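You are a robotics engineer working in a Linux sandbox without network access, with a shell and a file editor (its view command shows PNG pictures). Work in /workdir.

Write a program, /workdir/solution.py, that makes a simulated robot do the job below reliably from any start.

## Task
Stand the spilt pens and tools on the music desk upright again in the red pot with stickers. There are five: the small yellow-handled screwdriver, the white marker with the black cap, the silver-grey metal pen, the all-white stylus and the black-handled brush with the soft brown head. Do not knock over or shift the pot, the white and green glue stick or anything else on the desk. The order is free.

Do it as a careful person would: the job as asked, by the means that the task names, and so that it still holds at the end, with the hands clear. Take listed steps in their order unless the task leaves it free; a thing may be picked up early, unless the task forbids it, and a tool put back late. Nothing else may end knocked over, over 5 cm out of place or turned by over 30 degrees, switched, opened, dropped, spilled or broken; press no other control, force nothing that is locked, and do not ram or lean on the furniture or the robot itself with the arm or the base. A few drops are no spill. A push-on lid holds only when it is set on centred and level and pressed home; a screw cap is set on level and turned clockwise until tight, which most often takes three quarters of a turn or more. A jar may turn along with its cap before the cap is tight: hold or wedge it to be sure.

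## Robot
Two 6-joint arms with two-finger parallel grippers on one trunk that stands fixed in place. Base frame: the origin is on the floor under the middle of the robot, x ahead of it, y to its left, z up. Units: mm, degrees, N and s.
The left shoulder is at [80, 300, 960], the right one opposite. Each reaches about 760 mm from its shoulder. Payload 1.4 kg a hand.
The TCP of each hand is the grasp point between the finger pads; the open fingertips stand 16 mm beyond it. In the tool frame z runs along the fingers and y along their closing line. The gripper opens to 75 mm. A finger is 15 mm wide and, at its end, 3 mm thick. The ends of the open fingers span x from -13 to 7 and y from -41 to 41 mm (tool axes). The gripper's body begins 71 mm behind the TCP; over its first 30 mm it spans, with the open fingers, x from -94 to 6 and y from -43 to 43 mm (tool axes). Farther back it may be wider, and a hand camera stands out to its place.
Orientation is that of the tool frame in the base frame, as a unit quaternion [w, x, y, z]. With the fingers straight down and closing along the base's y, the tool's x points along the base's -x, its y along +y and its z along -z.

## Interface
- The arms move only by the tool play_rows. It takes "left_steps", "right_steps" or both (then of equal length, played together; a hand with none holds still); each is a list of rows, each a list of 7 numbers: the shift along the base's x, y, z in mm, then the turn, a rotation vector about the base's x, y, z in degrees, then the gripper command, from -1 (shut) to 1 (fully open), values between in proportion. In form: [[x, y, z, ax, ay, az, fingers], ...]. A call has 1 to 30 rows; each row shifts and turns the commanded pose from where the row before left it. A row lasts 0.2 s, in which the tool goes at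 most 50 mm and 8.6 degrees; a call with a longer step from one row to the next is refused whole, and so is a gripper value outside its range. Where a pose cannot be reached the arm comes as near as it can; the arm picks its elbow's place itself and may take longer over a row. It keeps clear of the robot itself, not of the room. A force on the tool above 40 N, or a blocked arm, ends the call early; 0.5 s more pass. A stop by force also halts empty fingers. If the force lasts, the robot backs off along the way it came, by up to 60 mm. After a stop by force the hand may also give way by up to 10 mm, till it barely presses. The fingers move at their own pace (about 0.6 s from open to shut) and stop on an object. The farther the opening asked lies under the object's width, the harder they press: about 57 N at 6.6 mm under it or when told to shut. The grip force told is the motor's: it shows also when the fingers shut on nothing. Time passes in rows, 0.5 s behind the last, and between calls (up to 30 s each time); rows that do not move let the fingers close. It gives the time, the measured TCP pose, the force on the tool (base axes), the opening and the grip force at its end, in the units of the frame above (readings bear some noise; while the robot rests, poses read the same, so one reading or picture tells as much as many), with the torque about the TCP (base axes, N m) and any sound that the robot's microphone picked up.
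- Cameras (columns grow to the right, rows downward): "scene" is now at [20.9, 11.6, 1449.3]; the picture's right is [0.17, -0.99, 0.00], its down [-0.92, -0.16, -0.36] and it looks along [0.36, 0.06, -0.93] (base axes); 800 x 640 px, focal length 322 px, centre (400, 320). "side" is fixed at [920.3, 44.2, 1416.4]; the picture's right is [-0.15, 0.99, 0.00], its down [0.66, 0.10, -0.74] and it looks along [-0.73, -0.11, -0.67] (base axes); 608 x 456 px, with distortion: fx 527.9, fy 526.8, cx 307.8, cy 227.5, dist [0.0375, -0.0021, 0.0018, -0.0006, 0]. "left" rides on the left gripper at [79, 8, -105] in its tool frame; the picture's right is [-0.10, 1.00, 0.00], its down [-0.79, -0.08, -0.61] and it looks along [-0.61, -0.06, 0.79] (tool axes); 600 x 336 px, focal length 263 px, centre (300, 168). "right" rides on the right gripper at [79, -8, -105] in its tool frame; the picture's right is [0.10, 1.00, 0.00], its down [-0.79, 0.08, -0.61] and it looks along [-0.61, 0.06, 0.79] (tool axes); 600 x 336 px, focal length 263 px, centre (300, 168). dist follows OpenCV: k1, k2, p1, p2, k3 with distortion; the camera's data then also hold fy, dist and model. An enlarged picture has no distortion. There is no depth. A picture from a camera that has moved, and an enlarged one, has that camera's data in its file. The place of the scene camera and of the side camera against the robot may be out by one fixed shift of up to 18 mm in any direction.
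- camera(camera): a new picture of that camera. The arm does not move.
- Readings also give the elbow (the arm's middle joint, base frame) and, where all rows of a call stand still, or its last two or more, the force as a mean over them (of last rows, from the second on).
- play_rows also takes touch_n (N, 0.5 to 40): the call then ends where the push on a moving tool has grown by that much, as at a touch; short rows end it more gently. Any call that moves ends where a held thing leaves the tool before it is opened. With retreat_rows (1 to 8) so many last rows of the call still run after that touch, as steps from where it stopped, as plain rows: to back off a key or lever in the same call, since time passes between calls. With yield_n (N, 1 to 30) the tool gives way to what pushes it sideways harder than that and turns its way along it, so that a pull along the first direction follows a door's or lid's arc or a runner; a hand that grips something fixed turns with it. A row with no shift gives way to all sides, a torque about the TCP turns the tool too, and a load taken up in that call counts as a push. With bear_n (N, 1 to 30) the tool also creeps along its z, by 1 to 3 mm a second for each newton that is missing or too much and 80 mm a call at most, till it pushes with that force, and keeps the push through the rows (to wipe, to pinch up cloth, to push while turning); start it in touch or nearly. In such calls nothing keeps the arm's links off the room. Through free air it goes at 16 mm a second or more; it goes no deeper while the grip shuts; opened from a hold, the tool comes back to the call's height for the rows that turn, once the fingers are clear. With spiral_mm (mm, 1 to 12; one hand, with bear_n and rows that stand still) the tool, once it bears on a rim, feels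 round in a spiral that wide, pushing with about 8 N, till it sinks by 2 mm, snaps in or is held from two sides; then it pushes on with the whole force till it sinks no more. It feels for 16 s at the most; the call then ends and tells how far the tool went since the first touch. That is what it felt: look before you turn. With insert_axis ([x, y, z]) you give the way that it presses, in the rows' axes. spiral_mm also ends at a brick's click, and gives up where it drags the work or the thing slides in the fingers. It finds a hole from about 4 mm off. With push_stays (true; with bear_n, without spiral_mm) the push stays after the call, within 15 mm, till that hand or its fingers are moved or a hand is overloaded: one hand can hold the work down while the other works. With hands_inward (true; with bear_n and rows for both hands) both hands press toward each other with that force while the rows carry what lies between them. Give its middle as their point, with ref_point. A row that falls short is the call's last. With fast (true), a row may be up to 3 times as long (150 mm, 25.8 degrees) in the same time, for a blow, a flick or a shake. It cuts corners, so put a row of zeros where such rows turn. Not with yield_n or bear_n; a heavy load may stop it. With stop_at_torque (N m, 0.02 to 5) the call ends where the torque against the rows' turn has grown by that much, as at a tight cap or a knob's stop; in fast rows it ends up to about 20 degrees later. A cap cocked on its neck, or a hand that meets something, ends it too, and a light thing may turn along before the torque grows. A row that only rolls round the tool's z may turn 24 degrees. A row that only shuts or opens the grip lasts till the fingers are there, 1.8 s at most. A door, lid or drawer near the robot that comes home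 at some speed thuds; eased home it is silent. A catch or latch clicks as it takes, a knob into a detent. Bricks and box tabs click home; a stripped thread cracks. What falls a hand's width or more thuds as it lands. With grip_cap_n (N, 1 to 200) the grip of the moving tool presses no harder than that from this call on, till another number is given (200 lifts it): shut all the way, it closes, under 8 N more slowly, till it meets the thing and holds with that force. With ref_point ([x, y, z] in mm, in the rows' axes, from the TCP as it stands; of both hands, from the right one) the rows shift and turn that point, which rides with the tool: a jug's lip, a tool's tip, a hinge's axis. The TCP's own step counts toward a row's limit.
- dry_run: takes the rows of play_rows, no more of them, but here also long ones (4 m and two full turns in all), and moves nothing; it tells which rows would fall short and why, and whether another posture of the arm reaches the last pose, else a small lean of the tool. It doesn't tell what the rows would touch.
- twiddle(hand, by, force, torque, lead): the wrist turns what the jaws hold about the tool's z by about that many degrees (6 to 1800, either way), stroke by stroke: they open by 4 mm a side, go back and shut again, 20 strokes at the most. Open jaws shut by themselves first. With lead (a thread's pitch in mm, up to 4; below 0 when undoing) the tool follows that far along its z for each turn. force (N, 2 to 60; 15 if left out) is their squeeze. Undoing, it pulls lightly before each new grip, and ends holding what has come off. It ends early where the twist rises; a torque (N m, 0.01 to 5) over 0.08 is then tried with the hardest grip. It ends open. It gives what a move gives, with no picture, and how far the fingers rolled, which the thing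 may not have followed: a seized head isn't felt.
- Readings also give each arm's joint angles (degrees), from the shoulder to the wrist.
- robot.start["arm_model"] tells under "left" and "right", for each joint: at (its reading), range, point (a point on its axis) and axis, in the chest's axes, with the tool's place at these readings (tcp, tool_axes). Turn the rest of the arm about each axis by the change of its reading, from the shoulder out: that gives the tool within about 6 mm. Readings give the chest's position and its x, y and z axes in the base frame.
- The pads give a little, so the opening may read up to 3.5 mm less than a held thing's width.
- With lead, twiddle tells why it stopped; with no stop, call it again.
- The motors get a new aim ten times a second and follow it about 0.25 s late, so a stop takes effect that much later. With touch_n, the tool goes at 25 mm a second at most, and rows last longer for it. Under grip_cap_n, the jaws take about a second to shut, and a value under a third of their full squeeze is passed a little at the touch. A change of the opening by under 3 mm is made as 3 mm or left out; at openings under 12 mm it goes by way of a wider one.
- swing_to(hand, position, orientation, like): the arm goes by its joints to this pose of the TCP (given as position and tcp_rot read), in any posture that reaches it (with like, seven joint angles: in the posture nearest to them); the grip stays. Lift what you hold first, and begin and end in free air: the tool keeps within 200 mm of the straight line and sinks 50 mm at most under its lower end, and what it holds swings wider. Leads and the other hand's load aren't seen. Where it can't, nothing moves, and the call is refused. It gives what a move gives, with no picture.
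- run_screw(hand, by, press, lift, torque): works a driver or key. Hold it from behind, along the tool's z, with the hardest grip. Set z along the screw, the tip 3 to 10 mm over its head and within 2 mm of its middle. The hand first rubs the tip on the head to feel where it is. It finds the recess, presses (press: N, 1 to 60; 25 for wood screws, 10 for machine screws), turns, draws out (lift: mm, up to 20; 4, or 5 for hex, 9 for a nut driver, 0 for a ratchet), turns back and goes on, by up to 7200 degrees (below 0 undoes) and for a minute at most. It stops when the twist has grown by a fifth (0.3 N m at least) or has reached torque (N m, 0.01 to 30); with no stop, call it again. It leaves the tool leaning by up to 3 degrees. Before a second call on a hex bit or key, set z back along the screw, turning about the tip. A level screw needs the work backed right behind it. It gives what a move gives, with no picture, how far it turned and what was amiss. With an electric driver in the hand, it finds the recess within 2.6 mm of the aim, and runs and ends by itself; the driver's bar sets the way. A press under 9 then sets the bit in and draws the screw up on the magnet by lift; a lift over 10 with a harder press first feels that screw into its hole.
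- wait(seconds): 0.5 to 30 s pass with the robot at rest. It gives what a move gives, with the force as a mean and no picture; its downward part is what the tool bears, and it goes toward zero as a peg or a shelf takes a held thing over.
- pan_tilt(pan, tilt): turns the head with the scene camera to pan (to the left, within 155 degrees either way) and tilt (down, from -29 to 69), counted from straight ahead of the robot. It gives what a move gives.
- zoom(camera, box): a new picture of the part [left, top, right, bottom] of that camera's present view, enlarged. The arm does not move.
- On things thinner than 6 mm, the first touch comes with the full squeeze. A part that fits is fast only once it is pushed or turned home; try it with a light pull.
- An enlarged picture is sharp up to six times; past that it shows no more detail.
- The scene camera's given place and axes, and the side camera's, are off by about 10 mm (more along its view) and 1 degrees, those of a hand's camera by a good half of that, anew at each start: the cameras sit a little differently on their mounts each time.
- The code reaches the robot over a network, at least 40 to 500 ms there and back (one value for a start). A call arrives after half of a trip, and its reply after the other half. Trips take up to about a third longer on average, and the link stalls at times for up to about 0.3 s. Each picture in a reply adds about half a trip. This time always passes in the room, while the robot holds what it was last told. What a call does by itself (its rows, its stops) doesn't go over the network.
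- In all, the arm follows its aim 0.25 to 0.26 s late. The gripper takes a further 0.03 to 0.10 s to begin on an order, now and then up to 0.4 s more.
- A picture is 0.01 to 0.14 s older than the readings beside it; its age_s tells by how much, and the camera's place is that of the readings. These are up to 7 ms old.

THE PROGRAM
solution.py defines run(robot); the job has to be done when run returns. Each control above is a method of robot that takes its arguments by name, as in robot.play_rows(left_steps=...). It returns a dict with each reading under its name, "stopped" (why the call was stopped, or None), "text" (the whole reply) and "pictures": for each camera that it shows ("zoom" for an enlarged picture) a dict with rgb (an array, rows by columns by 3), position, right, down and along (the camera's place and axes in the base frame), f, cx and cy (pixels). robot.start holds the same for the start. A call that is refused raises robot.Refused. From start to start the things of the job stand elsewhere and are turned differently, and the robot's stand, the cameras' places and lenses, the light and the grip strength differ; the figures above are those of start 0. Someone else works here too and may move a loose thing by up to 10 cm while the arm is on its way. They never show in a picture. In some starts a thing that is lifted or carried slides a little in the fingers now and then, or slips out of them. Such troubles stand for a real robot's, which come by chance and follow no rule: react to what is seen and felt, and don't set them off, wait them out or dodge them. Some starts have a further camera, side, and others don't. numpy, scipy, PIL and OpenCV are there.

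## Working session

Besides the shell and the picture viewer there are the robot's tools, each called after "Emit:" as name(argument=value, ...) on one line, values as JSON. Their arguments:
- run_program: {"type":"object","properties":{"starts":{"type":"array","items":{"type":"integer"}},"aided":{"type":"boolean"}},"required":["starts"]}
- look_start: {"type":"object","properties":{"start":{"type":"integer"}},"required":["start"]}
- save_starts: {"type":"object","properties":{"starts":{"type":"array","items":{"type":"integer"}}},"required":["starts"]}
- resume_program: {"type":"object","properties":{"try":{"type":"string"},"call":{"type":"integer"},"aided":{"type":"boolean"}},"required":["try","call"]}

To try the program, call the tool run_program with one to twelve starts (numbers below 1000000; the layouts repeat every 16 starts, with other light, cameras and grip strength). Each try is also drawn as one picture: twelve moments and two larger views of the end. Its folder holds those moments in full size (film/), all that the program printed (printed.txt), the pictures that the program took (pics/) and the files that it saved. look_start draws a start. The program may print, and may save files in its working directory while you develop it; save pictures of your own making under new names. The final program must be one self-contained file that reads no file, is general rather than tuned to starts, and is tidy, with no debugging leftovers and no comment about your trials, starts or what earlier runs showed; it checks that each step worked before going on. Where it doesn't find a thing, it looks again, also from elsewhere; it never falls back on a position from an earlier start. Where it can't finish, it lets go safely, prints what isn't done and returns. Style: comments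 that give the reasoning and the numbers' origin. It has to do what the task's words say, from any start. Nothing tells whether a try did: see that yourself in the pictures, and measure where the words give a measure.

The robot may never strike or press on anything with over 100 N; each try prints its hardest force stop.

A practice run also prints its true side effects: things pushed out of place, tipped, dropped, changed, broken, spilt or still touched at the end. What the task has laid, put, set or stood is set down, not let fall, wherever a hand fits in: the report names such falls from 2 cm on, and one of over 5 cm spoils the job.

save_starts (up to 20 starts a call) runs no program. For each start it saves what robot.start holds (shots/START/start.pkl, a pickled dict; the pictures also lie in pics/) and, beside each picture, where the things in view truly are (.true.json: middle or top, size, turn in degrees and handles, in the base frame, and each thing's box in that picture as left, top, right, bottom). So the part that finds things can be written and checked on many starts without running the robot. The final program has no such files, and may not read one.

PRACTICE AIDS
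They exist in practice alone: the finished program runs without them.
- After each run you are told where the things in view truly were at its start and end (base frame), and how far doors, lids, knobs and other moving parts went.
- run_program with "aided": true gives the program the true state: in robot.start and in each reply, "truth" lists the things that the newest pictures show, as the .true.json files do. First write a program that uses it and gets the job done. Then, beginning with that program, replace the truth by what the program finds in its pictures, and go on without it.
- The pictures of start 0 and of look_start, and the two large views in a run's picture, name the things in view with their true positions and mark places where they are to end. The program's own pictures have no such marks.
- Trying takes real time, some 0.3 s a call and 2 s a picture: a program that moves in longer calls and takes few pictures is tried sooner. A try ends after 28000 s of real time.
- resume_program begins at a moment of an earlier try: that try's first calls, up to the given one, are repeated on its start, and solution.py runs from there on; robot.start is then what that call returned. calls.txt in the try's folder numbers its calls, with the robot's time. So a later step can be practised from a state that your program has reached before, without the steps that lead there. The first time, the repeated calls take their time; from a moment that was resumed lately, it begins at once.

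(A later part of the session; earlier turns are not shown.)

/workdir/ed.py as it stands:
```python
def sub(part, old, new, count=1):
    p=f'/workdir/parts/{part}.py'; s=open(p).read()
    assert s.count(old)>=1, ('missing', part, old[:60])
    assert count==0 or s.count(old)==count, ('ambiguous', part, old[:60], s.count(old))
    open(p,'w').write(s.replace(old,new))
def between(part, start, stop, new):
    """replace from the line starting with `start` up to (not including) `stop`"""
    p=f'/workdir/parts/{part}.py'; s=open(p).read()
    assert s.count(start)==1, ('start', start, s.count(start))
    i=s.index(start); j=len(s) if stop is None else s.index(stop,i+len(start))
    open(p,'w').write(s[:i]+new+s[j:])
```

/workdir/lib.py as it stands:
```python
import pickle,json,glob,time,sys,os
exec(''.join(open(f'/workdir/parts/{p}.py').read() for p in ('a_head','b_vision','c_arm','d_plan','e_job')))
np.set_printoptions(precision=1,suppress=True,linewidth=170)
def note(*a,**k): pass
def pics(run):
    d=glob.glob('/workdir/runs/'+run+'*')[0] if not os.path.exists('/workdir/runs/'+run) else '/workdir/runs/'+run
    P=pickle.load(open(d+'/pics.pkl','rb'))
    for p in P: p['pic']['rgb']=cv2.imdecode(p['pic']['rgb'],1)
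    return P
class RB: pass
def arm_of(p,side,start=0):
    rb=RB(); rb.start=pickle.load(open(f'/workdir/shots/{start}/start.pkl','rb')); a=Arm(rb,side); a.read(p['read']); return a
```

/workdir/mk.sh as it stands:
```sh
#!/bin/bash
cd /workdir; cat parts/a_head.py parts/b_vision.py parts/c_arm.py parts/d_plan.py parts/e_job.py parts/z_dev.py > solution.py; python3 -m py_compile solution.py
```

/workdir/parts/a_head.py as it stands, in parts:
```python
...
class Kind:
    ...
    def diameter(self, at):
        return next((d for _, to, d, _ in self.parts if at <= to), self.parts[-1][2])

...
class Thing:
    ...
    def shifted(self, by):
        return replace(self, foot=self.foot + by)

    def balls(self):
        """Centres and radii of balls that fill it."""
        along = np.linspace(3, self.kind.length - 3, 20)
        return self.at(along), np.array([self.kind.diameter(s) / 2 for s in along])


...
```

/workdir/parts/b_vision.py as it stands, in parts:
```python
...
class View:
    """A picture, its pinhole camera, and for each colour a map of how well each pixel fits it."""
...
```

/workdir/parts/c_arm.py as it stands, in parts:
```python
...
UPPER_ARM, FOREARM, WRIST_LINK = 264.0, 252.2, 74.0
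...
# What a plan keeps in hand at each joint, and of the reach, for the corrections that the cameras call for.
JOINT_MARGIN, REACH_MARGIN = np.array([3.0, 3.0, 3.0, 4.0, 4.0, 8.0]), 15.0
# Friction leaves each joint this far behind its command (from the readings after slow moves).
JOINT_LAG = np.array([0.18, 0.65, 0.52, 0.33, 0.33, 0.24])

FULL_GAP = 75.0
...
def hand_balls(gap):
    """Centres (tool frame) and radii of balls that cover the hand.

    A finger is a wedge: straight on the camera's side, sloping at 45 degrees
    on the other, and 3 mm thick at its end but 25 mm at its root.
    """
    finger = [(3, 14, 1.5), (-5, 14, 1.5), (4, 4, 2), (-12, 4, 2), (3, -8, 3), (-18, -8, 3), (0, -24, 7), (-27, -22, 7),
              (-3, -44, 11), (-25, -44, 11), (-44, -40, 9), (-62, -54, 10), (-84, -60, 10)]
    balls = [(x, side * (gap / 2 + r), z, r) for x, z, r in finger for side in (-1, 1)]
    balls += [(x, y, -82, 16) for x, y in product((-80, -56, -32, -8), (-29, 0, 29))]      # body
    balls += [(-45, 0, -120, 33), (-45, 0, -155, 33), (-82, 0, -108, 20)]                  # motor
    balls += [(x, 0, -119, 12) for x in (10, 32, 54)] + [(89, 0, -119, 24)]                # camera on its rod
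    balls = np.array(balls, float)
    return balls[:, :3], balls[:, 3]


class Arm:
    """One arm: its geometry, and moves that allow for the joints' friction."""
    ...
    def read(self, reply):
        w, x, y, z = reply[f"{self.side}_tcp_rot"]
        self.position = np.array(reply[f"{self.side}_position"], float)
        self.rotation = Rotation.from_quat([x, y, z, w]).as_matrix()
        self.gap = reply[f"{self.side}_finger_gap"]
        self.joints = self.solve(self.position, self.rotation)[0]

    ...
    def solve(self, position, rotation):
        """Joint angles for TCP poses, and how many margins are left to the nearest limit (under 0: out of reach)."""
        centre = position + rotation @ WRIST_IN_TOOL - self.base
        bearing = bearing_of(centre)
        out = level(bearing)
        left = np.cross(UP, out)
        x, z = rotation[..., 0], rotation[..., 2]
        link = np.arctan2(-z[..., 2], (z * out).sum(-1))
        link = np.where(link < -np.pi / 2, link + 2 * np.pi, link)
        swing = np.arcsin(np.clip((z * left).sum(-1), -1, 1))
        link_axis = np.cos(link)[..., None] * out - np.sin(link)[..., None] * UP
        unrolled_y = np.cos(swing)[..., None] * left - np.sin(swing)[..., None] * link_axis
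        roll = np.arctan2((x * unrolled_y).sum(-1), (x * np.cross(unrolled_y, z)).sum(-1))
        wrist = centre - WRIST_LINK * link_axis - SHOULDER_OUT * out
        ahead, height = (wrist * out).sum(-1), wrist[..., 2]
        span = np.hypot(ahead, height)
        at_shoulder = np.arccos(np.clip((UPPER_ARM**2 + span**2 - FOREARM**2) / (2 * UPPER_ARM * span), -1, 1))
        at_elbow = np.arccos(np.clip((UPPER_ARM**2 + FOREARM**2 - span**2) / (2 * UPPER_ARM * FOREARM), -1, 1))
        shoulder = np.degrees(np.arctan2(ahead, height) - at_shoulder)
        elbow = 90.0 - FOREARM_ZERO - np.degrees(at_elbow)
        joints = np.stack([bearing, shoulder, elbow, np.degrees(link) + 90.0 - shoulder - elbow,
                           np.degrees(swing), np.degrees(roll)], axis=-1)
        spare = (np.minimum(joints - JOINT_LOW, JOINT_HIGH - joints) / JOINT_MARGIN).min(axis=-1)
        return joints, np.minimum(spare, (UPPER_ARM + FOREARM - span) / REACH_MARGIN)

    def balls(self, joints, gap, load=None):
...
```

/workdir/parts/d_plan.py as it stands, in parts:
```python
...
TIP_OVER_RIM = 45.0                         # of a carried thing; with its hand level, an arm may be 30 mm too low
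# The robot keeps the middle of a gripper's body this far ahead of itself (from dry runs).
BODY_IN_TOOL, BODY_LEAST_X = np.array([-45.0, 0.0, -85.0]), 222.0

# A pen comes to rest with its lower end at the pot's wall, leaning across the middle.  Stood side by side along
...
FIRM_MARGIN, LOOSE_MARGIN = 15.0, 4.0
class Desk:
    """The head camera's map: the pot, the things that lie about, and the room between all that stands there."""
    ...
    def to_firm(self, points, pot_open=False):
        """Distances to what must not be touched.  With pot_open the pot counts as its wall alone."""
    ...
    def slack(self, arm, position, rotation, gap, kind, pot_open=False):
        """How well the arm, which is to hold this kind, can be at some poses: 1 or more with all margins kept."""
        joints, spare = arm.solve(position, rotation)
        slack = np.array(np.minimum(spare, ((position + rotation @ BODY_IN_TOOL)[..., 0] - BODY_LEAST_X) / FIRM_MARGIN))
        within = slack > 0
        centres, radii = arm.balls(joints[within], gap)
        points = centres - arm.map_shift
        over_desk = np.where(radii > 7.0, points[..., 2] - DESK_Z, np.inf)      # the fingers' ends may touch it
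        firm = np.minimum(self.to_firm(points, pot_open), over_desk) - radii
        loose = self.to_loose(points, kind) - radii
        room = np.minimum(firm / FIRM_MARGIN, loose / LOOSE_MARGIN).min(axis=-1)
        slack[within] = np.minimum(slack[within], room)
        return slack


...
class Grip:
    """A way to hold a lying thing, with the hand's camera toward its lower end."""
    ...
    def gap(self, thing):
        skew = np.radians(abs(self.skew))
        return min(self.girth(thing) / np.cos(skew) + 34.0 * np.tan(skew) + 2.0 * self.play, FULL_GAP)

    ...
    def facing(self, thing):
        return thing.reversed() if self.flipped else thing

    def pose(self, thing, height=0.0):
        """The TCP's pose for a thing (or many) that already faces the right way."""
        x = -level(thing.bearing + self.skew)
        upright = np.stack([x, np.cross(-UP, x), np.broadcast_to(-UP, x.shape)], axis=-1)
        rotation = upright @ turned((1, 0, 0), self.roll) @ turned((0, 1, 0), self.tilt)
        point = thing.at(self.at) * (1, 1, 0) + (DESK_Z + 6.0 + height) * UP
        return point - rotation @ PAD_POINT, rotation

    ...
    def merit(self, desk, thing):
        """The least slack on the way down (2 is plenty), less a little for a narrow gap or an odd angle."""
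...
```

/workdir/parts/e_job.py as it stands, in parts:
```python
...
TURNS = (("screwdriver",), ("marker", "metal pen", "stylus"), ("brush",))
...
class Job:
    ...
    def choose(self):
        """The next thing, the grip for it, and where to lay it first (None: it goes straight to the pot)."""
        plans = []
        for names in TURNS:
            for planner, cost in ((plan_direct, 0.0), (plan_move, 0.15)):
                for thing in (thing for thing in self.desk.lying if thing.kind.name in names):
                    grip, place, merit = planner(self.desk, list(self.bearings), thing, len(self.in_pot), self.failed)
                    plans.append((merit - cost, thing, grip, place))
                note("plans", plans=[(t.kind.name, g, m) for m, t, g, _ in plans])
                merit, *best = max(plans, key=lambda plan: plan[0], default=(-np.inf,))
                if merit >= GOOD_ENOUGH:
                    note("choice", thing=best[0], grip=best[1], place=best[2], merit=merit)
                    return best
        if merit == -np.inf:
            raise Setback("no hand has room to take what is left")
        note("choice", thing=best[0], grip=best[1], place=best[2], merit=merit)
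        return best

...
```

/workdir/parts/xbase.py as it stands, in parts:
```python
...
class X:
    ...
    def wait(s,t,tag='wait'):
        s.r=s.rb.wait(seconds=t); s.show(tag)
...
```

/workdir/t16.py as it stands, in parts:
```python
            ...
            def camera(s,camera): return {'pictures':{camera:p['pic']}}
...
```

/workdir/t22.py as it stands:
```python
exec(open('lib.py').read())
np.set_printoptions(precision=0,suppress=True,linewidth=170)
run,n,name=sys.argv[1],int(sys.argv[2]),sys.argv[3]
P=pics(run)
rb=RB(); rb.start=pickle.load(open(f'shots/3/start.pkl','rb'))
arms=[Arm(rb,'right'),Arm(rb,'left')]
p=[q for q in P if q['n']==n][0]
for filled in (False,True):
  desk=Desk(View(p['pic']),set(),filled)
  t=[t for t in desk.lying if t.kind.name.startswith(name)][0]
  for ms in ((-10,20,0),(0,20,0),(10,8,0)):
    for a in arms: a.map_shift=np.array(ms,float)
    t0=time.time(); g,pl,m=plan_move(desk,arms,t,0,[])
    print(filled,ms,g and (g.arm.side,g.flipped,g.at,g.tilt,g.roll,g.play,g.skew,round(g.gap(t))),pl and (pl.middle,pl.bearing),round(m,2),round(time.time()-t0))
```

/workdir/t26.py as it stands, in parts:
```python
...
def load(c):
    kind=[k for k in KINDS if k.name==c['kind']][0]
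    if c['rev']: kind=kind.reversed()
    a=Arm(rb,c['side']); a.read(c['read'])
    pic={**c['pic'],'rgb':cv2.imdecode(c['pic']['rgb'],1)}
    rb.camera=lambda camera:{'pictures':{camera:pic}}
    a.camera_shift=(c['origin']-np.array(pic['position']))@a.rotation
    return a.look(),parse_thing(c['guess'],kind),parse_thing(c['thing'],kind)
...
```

View /workdir/v.png

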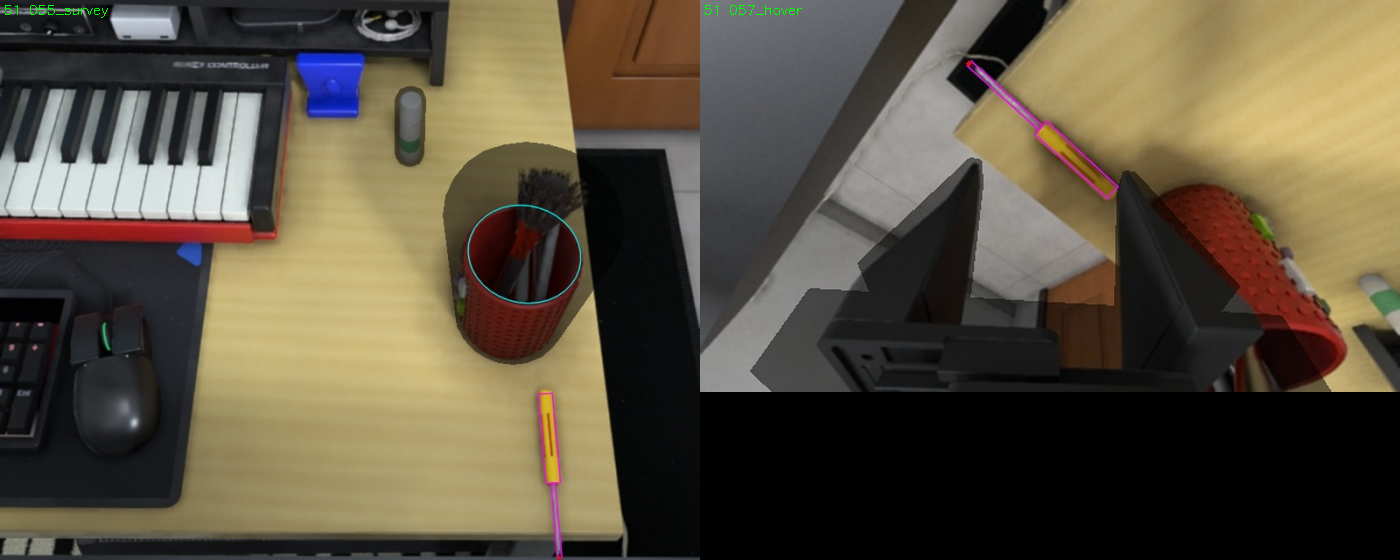

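```bash
cd /workdir && grep -h -E "plans|choice" runs/020_start51/dev.txt | cut -c1-260 | head -30; cat > t27.py <<'EOF'
exec(open('lib.py').read())
np.set_printoptions(precision=0,suppress=True,linewidth=170)
run,n=sys.argv[1],int(sys.argv[2])
P=pics(run)
rb=RB(); rb.start=pickle.load(open(f'shots/3/start.pkl','rb'))
arms=[Arm(rb,'right'),Arm(rb,'left')]
arms[0].map_shift=np.array([3.,3,0]); arms[1].map_shift=np.array([15.,-6,0])
p=[q for q in P if q['n']==n][0]
desk=Desk(View(p['pic']),set(),False)
thing=[t for t in desk.lying if t.kind.name.startswith('screw')][0]
length=thing.kind.length
holds = [s for s in np.arange(22.0, length - 11.0, 12.0) if thing.kind.diameter(s - 6.0) > 8.5 and thing.kind.diameter(s + 6.0) < 20.0]
stances = [*product((0.0, -8.0, 8.0,-16.,16.), (10.0, 6.0), (0.0,)), *product((0.0,), (9.0,), (-45.0, -25.0, 25.0, 45.0))]
grips = [Grip(arm, flipped, length - at if flipped else at, tilt, *stance) for arm, flipped, at, tilt, stance in product(arms, (False, True), holds, (-25.0, -10.0, 0.0, 10.0, 20.0,30.), stances)]
m=np.array([g.merit(desk,thing) for g in grips])
for i in np.argsort(-m)[:24]:
    g=grips[i]; t=g.facing(thing).shifted(g.arm.map_shift); out=[]
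    for h in (0,35,70):
        pos,rot=g.pose(t,h); j,sp=g.arm.solve(pos,rot); c,r=g.arm.balls(j,g.gap(t)); pts=c-g.arm.map_shift
        f=desk.to_firm(pts)-r; k=np.argmin(f)
        out.append(f"h{h} sp{sp:.1f} body{(pos+rot@BODY_IN_TOOL)[0]-222:.0f} firm{f[k]:.0f}@{(c[k]-pos)@rot}")
    print(g.arm.side[0],int(g.flipped),g.at,g.tilt,g.roll,g.play,g.skew,round(m[i],2),' | '.join(out))
EOF
python3 t27.py 020_start51 3
```

```text
#16 t42 plans  plans=[[screwdriver, None, -inf]]
#16 t42 plans  plans=[[screwdriver, None, -inf], [screwdriver, <r f1 at12 a10 r0 p9>, 0.55]]
#16 t42 plans  plans=[[screwdriver, None, -inf], [screwdriver, <r f1 at12 a10 r0 p9>, 0.55], [marker, <l f0 at123 a10 r0 p6>, 1.03], [stylus, <r f0 at119 a10 r8 p10>, 0.99], [metal pen, <r f0 at127 a10 r0 p6>, 1.01]]
#16 t42 choice  thing=<marke foot[193.2  81.7 756. ] b0.4 z0.00> grip=<l f0 at123 a10 r0 p6> place=None merit=1.03
#62 t118 plans  plans=[[screwdriver, None, -inf]]
#62 t118 plans  plans=[[screwdriver, None, -inf], [screwdriver, <r f1 at24 a10 r0 p9>, 0.49]]
#62 t118 plans  plans=[[screwdriver, None, -inf], [screwdriver, <r f1 at24 a10 r0 p9>, 0.49], [stylus, <r f0 at119 a10 r8 p10>, 1.00], [metal pen, <r f0 at127 a10 r0 p10>, 1.33]]
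#62 t118 choice  thing=<metal foot[168.1  58.7 755. ] b-0.7 z0.00> grip=<r f0 at127 a10 r0 p10> place=None merit=1.33
#118 t206 plans  plans=[[screwdriver, None, -inf]]
#118 t206 plans  plans=[[screwdriver, None, -inf], [screwdriver, <r f0 at70 a0 r0 p9>, 0.46]]
#118 t206 plans  plans=[[screwdriver, None, -inf], [screwdriver, <r f0 at70 a0 r0 p9>, 0.46], [stylus, <r f0 at119 a10 r8 p10>, 1.03]]
#118 t206 choice  thing=<stylu foot[171.5   3.4 754.5] b-0.2 z0.00> grip=<r f0 at119 a10 r8 p10> place=None merit=1.03
#161 t277 plans  plans=[[screwdriver, None, -inf]]
#161 t277 plans  plans=[[screwdriver, None, -inf], [screwdriver, <r f0 at70 a0 r0 p9>, 0.48]]
#161 t277 plans  plans=[[screwdriver, None, -inf], [screwdriver, <r f0 at70 a0 r0 p9>, 0.48]]
#161 t277 plans  plans=[[screwdriver, None, -inf], [screwdriver, <r f0 at70 a0 r0 p9>, 0.48]]
#161 t277 plans  plans=[[screwdriver, None, -inf], [screwdriver, <r f0 at70 a0 r0 p9>, 0.48], [brush, None, -inf]]
#161 t277 plans  plans=[[screwdriver, None, -inf], [screwdriver, <r f0 at70 a0 r0 p9>, 0.48], [brush, None, -inf], [brush, <r f1 at55 a-25 r0 p10>, 0.80]]
#161 t277 choice  thing=<brush foot[577.7  66.  762. ] b-169.7 z0.00> grip=<r f1 at55 a-25 r0 p10> place=<brush foot[434.9 -23.2 762. ] b150.0 z0.00> merit=0.80
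#186 t328 plans  plans=[[screwdriver, None, -inf]]
#186 t328 plans  plans=[[screwdriver, None, -inf], [screwdriver, <r f1 at24 a10 r0 p9>, 0.63]]
#186 t328 choice  thing=<screw foot[ 172.6 -121.9  756. ] b-0.5 z0.00> grip=<r f1 at24 a10 r0 p9> place=<screw foot[276.8  42.8 756. ] b-105.0 z0.00> merit=0.63
#197 t358 plans  plans=[[screwdriver, None, -inf]]
#197 t358 plans  plans=[[screwdriver, None, -inf], [screwdriver, <r f0 at70 a0 r0 p9>, 0.48]]
#197 t358 plans  plans=[[screwdriver, None, -inf], [screwdriver, <r f0 at70 a0 r0 p9>, 0.48]]
#197 t358 plans  plans=[[screwdriver, None, -inf], [screwdriver, <r f0 at70 a0 r0 p9>, 0.48]]
#197 t358 plans  plans=[[screwdriver, None, -inf], [screwdriver, <r f0 at70 a0 r0 p9>, 0.48], [brush, <r f0 at112 a10 r0 p10>, 1.06]]
#197 t358 choice  thing=<brush foot[427.4 -17.7 762. ] b144.1 z0.00> grip=<r f0 at112 a10 r0 p10> place=None merit=1.06
#246 t439 plans  plans=[[screwdriver, None, -inf]]
#246 t439 plans  plans=[[screwdriver, None, -inf], [screwdriver, <r f0 at70 a0 r0 p9>, 0.48]]
r 1 12.0 10.0 0.0 9.0 -25.0 0.83 h0 sp1.9 body18 firm19@[  89.   -0. -119.] | h35 sp1.9 body18 firm28@[  4. -25.   4.] | h70 sp1.9 body18 firm28@[  4. -25.   4.]
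l 1 24.0 10.0 0.0 10.0 0.0 0.77 h0 sp0.9 body12 firm15@[  89.   -0. -119.] | h35 sp0.9 body12 firm23@[ -82.   -0. -108.] | h70 sp0.9 body12 firm32@[ -82.    0. -108.]
l 1 24.0 10.0 0.0 9.0 25.0 0.75 h0 sp3.0 body17 firm15@[  89.   -0. -119.] | h35 sp2.7 body17 firm30@[-80. -29. -82.] | h70 sp2.3 body17 firm30@[-80. -29. -82.]
l 1 12.0 10.0 0.0 9.0 25.0 0.75 h0 sp2.7 body29 firm15@[  89.    0. -119.] | h35 sp2.5 body29 firm42@[-80. -29. -82.] | h70 sp2.1 body29 firm42@[-80. -29. -82.]
l 1 12.0 20.0 0.0 9.0 25.0 0.75 h0 sp2.5 body17 firm25@[  89.    0. -119.] | h35 sp2.3 body17 firm30@[ -82.   -0. -108.] | h70 sp1.9 body17 firm31@[ -82.    0. -108.]
r 0 70.0 10.0 0.0 9.0 -45.0 0.71 h0 sp5.6 body66 firm18@[-62.  44. -54.] | h35 sp5.6 body66 firm18@[-62.  44. -54.] | h70 sp5.6 body66 firm24@[-62.  44. -54.]
r 1 24.0 10.0 0.0 9.0 -45.0 0.7 h0 sp4.7 body18 firm23@[ -3. -45. -44.] | h35 sp4.7 body18 firm23@[ -3. -45. -44.] | h70 sp4.7 body18 firm24@[ -0. -41. -24.]
l 1 12.0 10.0 0.0 10.0 0.0 0.68 h0 sp0.7 body24 firm15@[  89.    0. -119.] | h35 sp0.7 body24 firm35@[ -82.    0. -108.] | h70 sp0.7 body24 firm39@[  3. -17.  14.]
l 1 12.0 10.0 8.0 10.0 0.0 0.68 h0 sp0.8 body24 firm14@[  89.    0. -119.] | h35 sp0.8 body24 firm35@[ -82.    0. -108.] | h70 sp0.8 body24 firm39@[  3. -17.  14.]
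l 1 24.0 10.0 -8.0 10.0 0.0 0.64 h0 sp0.8 body12 firm13@[  89.    0. -119.] | h35 sp0.8 body12 firm23@[ -82.    0. -108.] | h70 sp0.8 body12 firm31@[ -82.    0. -108.]
l 1 24.0 10.0 8.0 10.0 0.0 0.63 h0 sp1.0 body12 firm16@[  89.    0. -119.] | h35 sp1.0 body12 firm23@[ -82.    0. -108.] | h70 sp1.0 body12 firm31@[ -82.    0. -108.]
l 1 24.0 10.0 0.0 6.0 0.0 0.61 h0 sp0.9 body12 firm15@[  89.   -0. -119.] | h35 sp0.9 body12 firm23@[ -82.   -0. -108.] | h70 sp0.9 body12 firm32@[ -82.    0. -108.]
r 0 70.0 0.0 0.0 9.0 -45.0 0.61 h0 sp4.8 body55 firm18@[-84.  44. -60.] | h35 sp4.8 body55 firm18@[-84.  44. -60.] | h70 sp4.8 body55 firm31@[-44.  43. -40.]
r 0 70.0 20.0 0.0 9.0 -45.0 0.59 h0 sp6.4 body76 firm16@[ -63.   41. -166.] | h35 sp6.4 body76 firm18@[-62.  44. -54.] | h70 sp6.4 body76 firm18@[-62.  44. -54.]
r 1 36.0 0.0 0.0 9.0 -45.0 0.58 h0 sp4.1 body17 firm27@[ -3. -45. -44.] | h35 sp4.1 body17 firm27@[ -3. -45. -44.] | h70 sp4.1 body17 firm32@[  0. -41. -24.]
l 1 12.0 20.0 0.0 10.0 0.0 0.58 h0 sp1.0 body10 firm19@[ -82.   -0. -108.] | h35 sp1.0 body10 firm19@[ -82.   -0. -108.] | h70 sp1.0 body10 firm20@[ -82.   -0. -108.]
r 1 36.0 -10.0 0.0 9.0 -45.0 0.56 h0 sp3.3 body29 firm20@[ -3. -45. -44.] | h35 sp3.3 body29 firm20@[ -3. -45. -44.] | h70 sp3.3 body29 firm26@[ -3. -45. -44.]
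r 1 24.0 0.0 0.0 9.0 -45.0 0.54 h0 sp3.9 body29 firm15@[ -3. -45. -44.] | h35 sp3.9 body29 firm15@[ -3. -45. -44.] | h70 sp3.9 body29 firm20@[  0. -41. -24.]
r 1 12.0 20.0 0.0 9.0 -45.0 0.54 h0 sp5.2 body20 firm14@[  3. -36.  14.] | h35 sp5.2 body20 firm14@[  3. -36.  14.] | h70 sp5.2 body20 firm14@[  3. -36.  14.]
l 1 12.0 10.0 0.0 6.0 0.0 0.52 h0 sp0.7 body24 firm15@[  89.    0. -119.] | h35 sp0.7 body24 firm35@[ -82.    0. -108.] | h70 sp0.7 body24 firm39@[  3. -13.  14.]
l 1 12.0 10.0 8.0 6.0 0.0 0.52 h0 sp0.8 body24 firm14@[  89.    0. -119.] | h35 sp0.8 body24 firm35@[ -82.    0. -108.] | h70 sp0.8 body24 firm39@[  3. -13.  14.]
r 1 60.0 -25.0 0.0 9.0 -45.0 0.49 h0 sp2.4 body24 firm34@[-84.  44. -60.] | h35 sp2.4 body24 firm34@[-84.  44. -60.] | h70 sp2.4 body24 firm38@[ -3. -45. -44.]
r 0 70.0 30.0 0.0 9.0 -45.0 0.48 h0 sp7.2 body84 firm18@[-62.  44. -54.] | h35 sp7.2 body84 firm18@[-62.  44. -54.] | h70 sp7.2 body84 firm18@[-62.  44. -54.]
r 1 48.0 -10.0 0.0 9.0 -45.0 0.48 h0 sp3.5 body17 firm29@[-84.  44. -60.] | h35 sp3.5 body17 firm29@[-84.  44. -60.] | h70 sp3.5 body17 firm30@[-84.  44. -60.]
```

```bash
cd /workdir && ls runs/021_start51 runs/020_start51 | head -30; cat > solution.py <<'EOF'
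import numpy as np, cv2
from scipy.spatial.transform import Rotation
def run(robot):
    np.set_printoptions(precision=1, suppress=True)
    def show(r):
        w,x,y,z=r["right_tcp_rot"]; R=Rotation.from_quat([x,y,z,w]).as_matrix()
        print(np.array(r["right_position"]), R[:,2]*57.3, np.array(r["right_wrist_force"]), r["stopped"], r["right_joint angles"])
    def pic(tag):
        r=robot.zoom(camera="scene", box=[440,270,600,450]); cv2.imwrite(f"h{tag}.jpg", r["pictures"]["zoom"]["rgb"][...,::-1])
        print([ (t["name"],t["centre"]) for t in r.get("truth",[]) if t["name"] in("pen pot","small screwdriver")])
        r=robot.camera(camera="right"); cv2.imwrite(f"r{tag}.jpg", r["pictures"]["right"]["rgb"][...,::-1])
    g=2*68.4/75-1
    show(robot.wait(seconds=0.5)); pic(0)
    for i in range(5):
        show(robot.play_rows(right_steps=[[0,0,-5,0,0,0,g]]))
        if i in (1,3): pic(i)
EOF
```

```text
runs/020_start51:
calls.txt
d001_survey.jpg
d002_bearings.jpg
d003_survey.jpg
d004_bearings.jpg
d005_survey.jpg
d006_hover.jpg
d007_sight.jpg
d008_sight.jpg
d009_sight.jpg
d010_sight.jpg
d011_over.jpg
d012_over.jpg
d013_rim.jpg
d014_in.jpg
d015_survey.jpg
d016_added.jpg
d017_hover.jpg
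d018_sight.jpg
d019_sight.jpg
d020_sight.jpg
d021_over.jpg
d022_over.jpg
d023_in.jpg
d024_rim.jpg
d025_in.jpg
d026_survey.jpg
d027_added.jpg
d028_hover.jpg
```

Emit:
resume_program(try="020_start51", call=250, aided=true)

```text
start 51: the program ran to its end; ended at 466 s after 12 calls; force stops 0; side effects: pen pot is still touched; picture: runs/022_start51/film.png
truly, at the start (base frame, mm): make-up brush middle [491.0, 29.0, 766.0], turned -169.0 degrees; pen pot middle [381.0, -112.0, 805.0], turned 158.0 degrees; small screwdriver middle [245.0, -140.0, 756.0], turned -90.0 degrees; fine marker middle [270.0, 60.0, 756.0], turned -90.0 degrees; steel pen middle [247.0, 35.0, 755.0], turned -90.0 degrees; stylus middle [243.0, -17.0, 754.0], turned -90.0 degrees; keypad star key middle [352.0, 293.0, 777.0], slid to -0.0 (shut 0.0, open 4.0); keypad slash key middle [352.0, 311.0, 777.0], slid to -0.0 (shut 0.0, open 4.0); keypad minus key middle [352.0, 274.0, 777.0], slid to -0.0 (shut 0.0, open 4.0); keypad number-lock key middle [352.0, 330.0, 777.0], slid to -0.0 (shut 0.0, open 4.0); pause key middle [379.0, 354.0, 777.0], slid to -0.0 (shut 0.0, open 4.0); keypad nine key middle [333.0, 293.0, 777.0], slid to -0.0 (shut 0.0, open 4.0); keypad eight key middle [333.0, 312.0, 777.0], slid to -0.0 (shut 0.0, open 4.0); page-up key middle [352.0, 354.0, 777.0], slid to -0.0 (shut 0.0, open 4.0); keypad seven key middle [333.0, 331.0, 777.0], slid to -0.0 (shut 0.0, open 4.0); scroll key middle [379.0, 373.0, 777.0], slid to -0.0 (shut 0.0, open 4.0)
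truly, at the end (base frame, mm): make-up brush middle [397.0, -105.0, 835.0], turned -33.0 degrees; pen pot middle [396.0, -105.0, 805.0], turned 157.0 degrees; small screwdriver middle [245.0, -140.0, 756.0], turned -90.0 degrees; fine marker middle [403.0, -110.0, 817.0], turned -108.0 degrees; steel pen middle [412.0, -123.0, 823.0], turned -45.0 degrees; stylus middle [398.0, -127.0, 815.0], turned -50.0 degrees; keypad slash key middle [352.0, 311.0, 777.0], slid to -0.0 (shut 0.0, open 4.0); keypad star key middle [352.0, 293.0, 777.0], slid to -0.0 (shut 0.0, open 4.0); keypad number-lock key middle [352.0, 330.0, 777.0], slid to -0.0 (shut 0.0, open 4.0); keypad minus key middle [352.0, 274.0, 777.0], slid to -0.0 (shut 0.0, open 4.0); pause key middle [379.0, 354.0, 777.0], slid to -0.0 (shut 0.0, open 4.0); keypad eight key middle [333.0, 312.0, 777.0], slid to -0.0 (shut 0.0, open 4.0); keypad nine key middle [333.0, 293.0, 777.0], slid to -0.0 (shut 0.0, open 4.0); page-up key middle [352.0, 354.0, 777.0], slid to -0.0 (shut 0.0, open 4.0); keypad seven key middle [333.0, 331.0, 777.0], slid to -0.0 (shut 0.0, open 4.0); scroll key middle [379.0, 373.0, 777.0], slid to -0.0 (shut 0.0, open 4.0)
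truly, parts that move: keypad star key slides from 0 (shut) to 4 (open) mm: -0 at the start, -0 to -0 on the way, -0 at the end; keypad slash key slides from 0 (shut) to 4 (open) mm: -0 at the start, -0 to -0 on the way, -0 at the end; keypad minus key slides from 0 (shut) to 4 (open) mm: -0 at the start, -0 to -0 on the way, -0 at the end; keypad number-lock key slides from 0 (shut) to 4 (open) mm: -0 at the start, -0 to -0 on the way, -0 at the end; pause key slides from 0 (shut) to 4 (open) mm: -0 at the start, -0 to -0 on the way, -0 at the end; keypad nine key slides from 0 (shut) to 4 (open) mm: -0 at the start, -0 to -0 on the way, -0 at the end; keypad eight key slides from 0 (shut) to 4 (open) mm: -0 at the start, -0 to -0 on the way, -0 at the end; page-up key slides from 0 (shut) to 4 (open) mm: -0 at the start, -0 to -0 on the way, -0 at the end
[ 248.  -123.4  821.8] [  0.1  -0.  -57.3] [-3.4 -1.   0.7] None [33.8, 10.7, 0.0, 131.7, 37.5, 90.0, 73.7]
[('pen pot', [380.0, -114.0, 805.0]), ('small screwdriver', [245.0, -140.0, 756.0])]
[ 250.2 -121.4  820.7] [  0.8   0.5 -57.3] [-2.  -1.4  4.9] None [33.9, 10.9, 0.0, 131.7, 36.6, 90.0, 73.8]
[ 254.5 -118.6  818.9] [  1.6   1.  -57.3] [-2.5 -0.7  7.1] None [33.9, 11.2, 0.0, 131.7, 35.2, 90.0, 73.8]
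[('pen pot', [385.0, -111.0, 805.0]), ('small screwdriver', [245.0, -140.0, 756.0])]
[ 258.3 -115.5  817.3] [  2.5   1.6 -57.2] [-3.7 -1.6 12.8] None [34.0, 11.5, 0.0, 131.8, 33.7, 90.1, 73.8]
[ 263.9 -112.4  815.8] [  3.7   2.4 -57.1] [-2.6 -1.2 11.4] None [33.9, 11.8, 0.0, 131.9, 31.9, 90.1, 73.8]
[('pen pot', [393.0, -107.0, 805.0]), ('small screwdriver', [245.0, -140.0, 756.0])]
[ 267.1 -110.4  814.7] [  4.5   2.9 -57.1] [-2.9 -1.5 13.9] None [33.9, 12.1, 0.0, 132.0, 30.6, 90.1, 73.8]
```

```bash
cd /workdir && python3 -c "
import cv2,numpy as np
d='runs/022_start51/'
a=[cv2.resize(cv2.imread(d+f'h{i}.jpg'),(560,630)) for i in (0,3)]
b=[cv2.resize(cv2.imread(d+f'r{i}.jpg'),(562,315)) for i in (0,3)]
cv2.imwrite('v.png',np.hstack(a+[np.vstack(b)]))"
```

```text
(no output)
```

View /workdir/v.png

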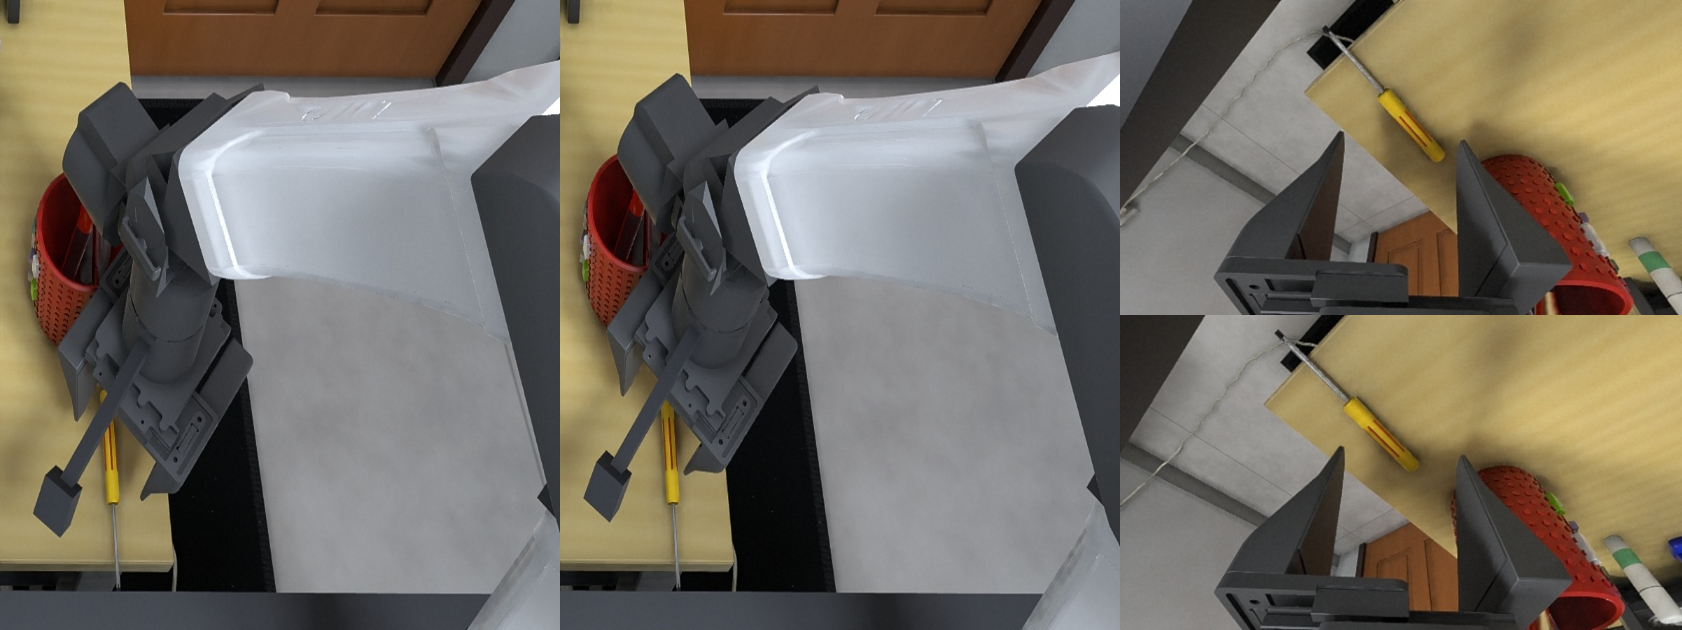

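```bash
cd /workdir && cat > e1.py <<'EOF'
exec(open('ed.py').read())
sub('c_arm','''(-3, -44, 11), (-25, -44, 11), (-44, -40, 9), (-62, -54, 10), (-84, -60, 10)]''','''(-6, -48, 13), (-26, -46, 13), (-46, -48, 13), (-62, -58, 13), (-82, -62, 13)]''')
sub('c_arm','''JOINT_MARGIN, REACH_MARGIN = np.array([3.0, 3.0, 3.0, 4.0, 4.0, 8.0]), 15.0
''','''JOINT_MARGIN, REACH_MARGIN = np.array([3.0, 3.0, 3.0, 4.0, 4.0, 8.0]), 15.0
# The robot keeps the middle of a gripper's body this far ahead of itself (from dry_run).
BODY_IN_TOOL, BODY_LEAST_X = np.array([-45.0, 0.0, -85.0]), 222.0
''')
sub('d_plan','''# The robot keeps the middle of a gripper's body this far ahead of itself (from dry runs).
BODY_IN_TOOL, BODY_LEAST_X = np.array([-45.0, 0.0, -85.0]), 222.0
''','')
sub('c_arm','''        return joints, np.minimum(spare, (UPPER_ARM + FOREARM - span) / REACH_MARGIN)
''','''        reach = np.minimum(UPPER_ARM + FOREARM - span, (position + rotation @ BODY_IN_TOOL)[..., 0] - BODY_LEAST_X)
        return joints, np.minimum(spare, reach / REACH_MARGIN)
''')
sub('d_plan','''        slack = np.array(np.minimum(spare, ((position + rotation @ BODY_IN_TOOL)[..., 0] - BODY_LEAST_X) / FIRM_MARGIN))
''','''        slack = np.array(spare)
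''')
sub('e_job','''        for names in TURNS:
            for planner, cost in ((plan_direct, 0.0), (plan_move, 0.15)):
''','''        for names in TURNS:
            too_soon = 0.6 * (names is TURNS[-1] and len(self.desk.lying) > 1)
            for planner, cost in ((plan_direct, too_soon), (plan_move, too_soon + 0.15)):
''')
EOF
python3 e1.py && ./mk.sh && python3 t27.py 020_start51 3 | head -8 | cut -c1-150 && python3 t22.py 020_start51 245 screw
```

```text
r 1 12.0 10.0 0.0 9.0 -25.0 0.83 h0 sp1.2 body18 firm19@[  89.   -0. -119.] | h35 sp1.2 body18 firm28@[  4. -25.   4.] | h70 sp1.2 body18 firm28@[  4.
l 1 24.0 10.0 0.0 10.0 0.0 0.77 h0 sp0.8 body12 firm15@[  89.   -0. -119.] | h35 sp0.8 body12 firm23@[ -82.   -0. -108.] | h70 sp0.8 body12 firm32@[ -
l 1 24.0 10.0 0.0 9.0 25.0 0.75 h0 sp1.2 body17 firm15@[  89.   -0. -119.] | h35 sp1.2 body17 firm30@[-80. -29. -82.] | h70 sp1.2 body17 firm30@[-80. 
l 1 12.0 10.0 0.0 9.0 25.0 0.75 h0 sp2.0 body29 firm15@[  89.    0. -119.] | h35 sp2.0 body29 firm42@[-80. -29. -82.] | h70 sp2.0 body29 firm42@[-80. 
l 1 12.0 20.0 0.0 9.0 25.0 0.75 h0 sp1.1 body17 firm25@[  89.    0. -119.] | h35 sp1.1 body17 firm30@[ -82.   -0. -108.] | h70 sp1.1 body17 firm31@[ -
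r 1 24.0 10.0 0.0 9.0 -45.0 0.7 h0 sp1.2 body18 firm22@[ -6. -47. -48.] | h35 sp1.2 body18 firm22@[ -6. -47. -48.] | h70 sp1.2 body18 firm24@[ -0. -41
l 1 12.0 10.0 0.0 10.0 0.0 0.68 h0 sp0.7 body24 firm15@[  89.    0. -119.] | h35 sp0.7 body24 firm35@[ -82.    0. -108.] | h70 sp0.7 body24 firm39@[  
l 1 12.0 10.0 8.0 10.0 0.0 0.68 h0 sp0.8 body24 firm14@[  89.    0. -119.] | h35 sp0.8 body24 firm35@[ -82.    0. -108.] | h70 sp0.8 body24 firm39@[  
False (-10, 20, 0) ('left', True, np.float64(12.0), 10.0, 0.0, 9.0, 45.0, 57) (array([280., -20., 756.]), np.float64(45.0)) 0.62 1
False (0, 20, 0) ('right', True, np.float64(12.0), 10.0, 0.0, 9.0, -25.0, 38) (array([280.,   0., 756.]), np.float64(-105.0)) 0.72 2
False (10, 8, 0) ('right', True, np.float64(24.0), 10.0, 0.0, 9.0, -45.0, 57) (array([260., -20., 756.]), np.float64(-105.0)) 0.8 2
True (-10, 20, 0) ('right', True, np.float64(24.0), 0.0, 0.0, 9.0, -45.0, 57) (array([280.,   0., 756.]), np.float64(-105.0)) 0.55 2
True (0, 20, 0) ('right', True, np.float64(24.0), 10.0, 0.0, 9.0, -45.0, 57) (array([280.,   0., 756.]), np.float64(-105.0)) 0.63 2
True (10, 8, 0) ('right', True, np.float64(24.0), 10.0, 0.0, 9.0, -45.0, 57) (array([260., -20., 756.]), np.float64(-105.0)) 0.8 2
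```

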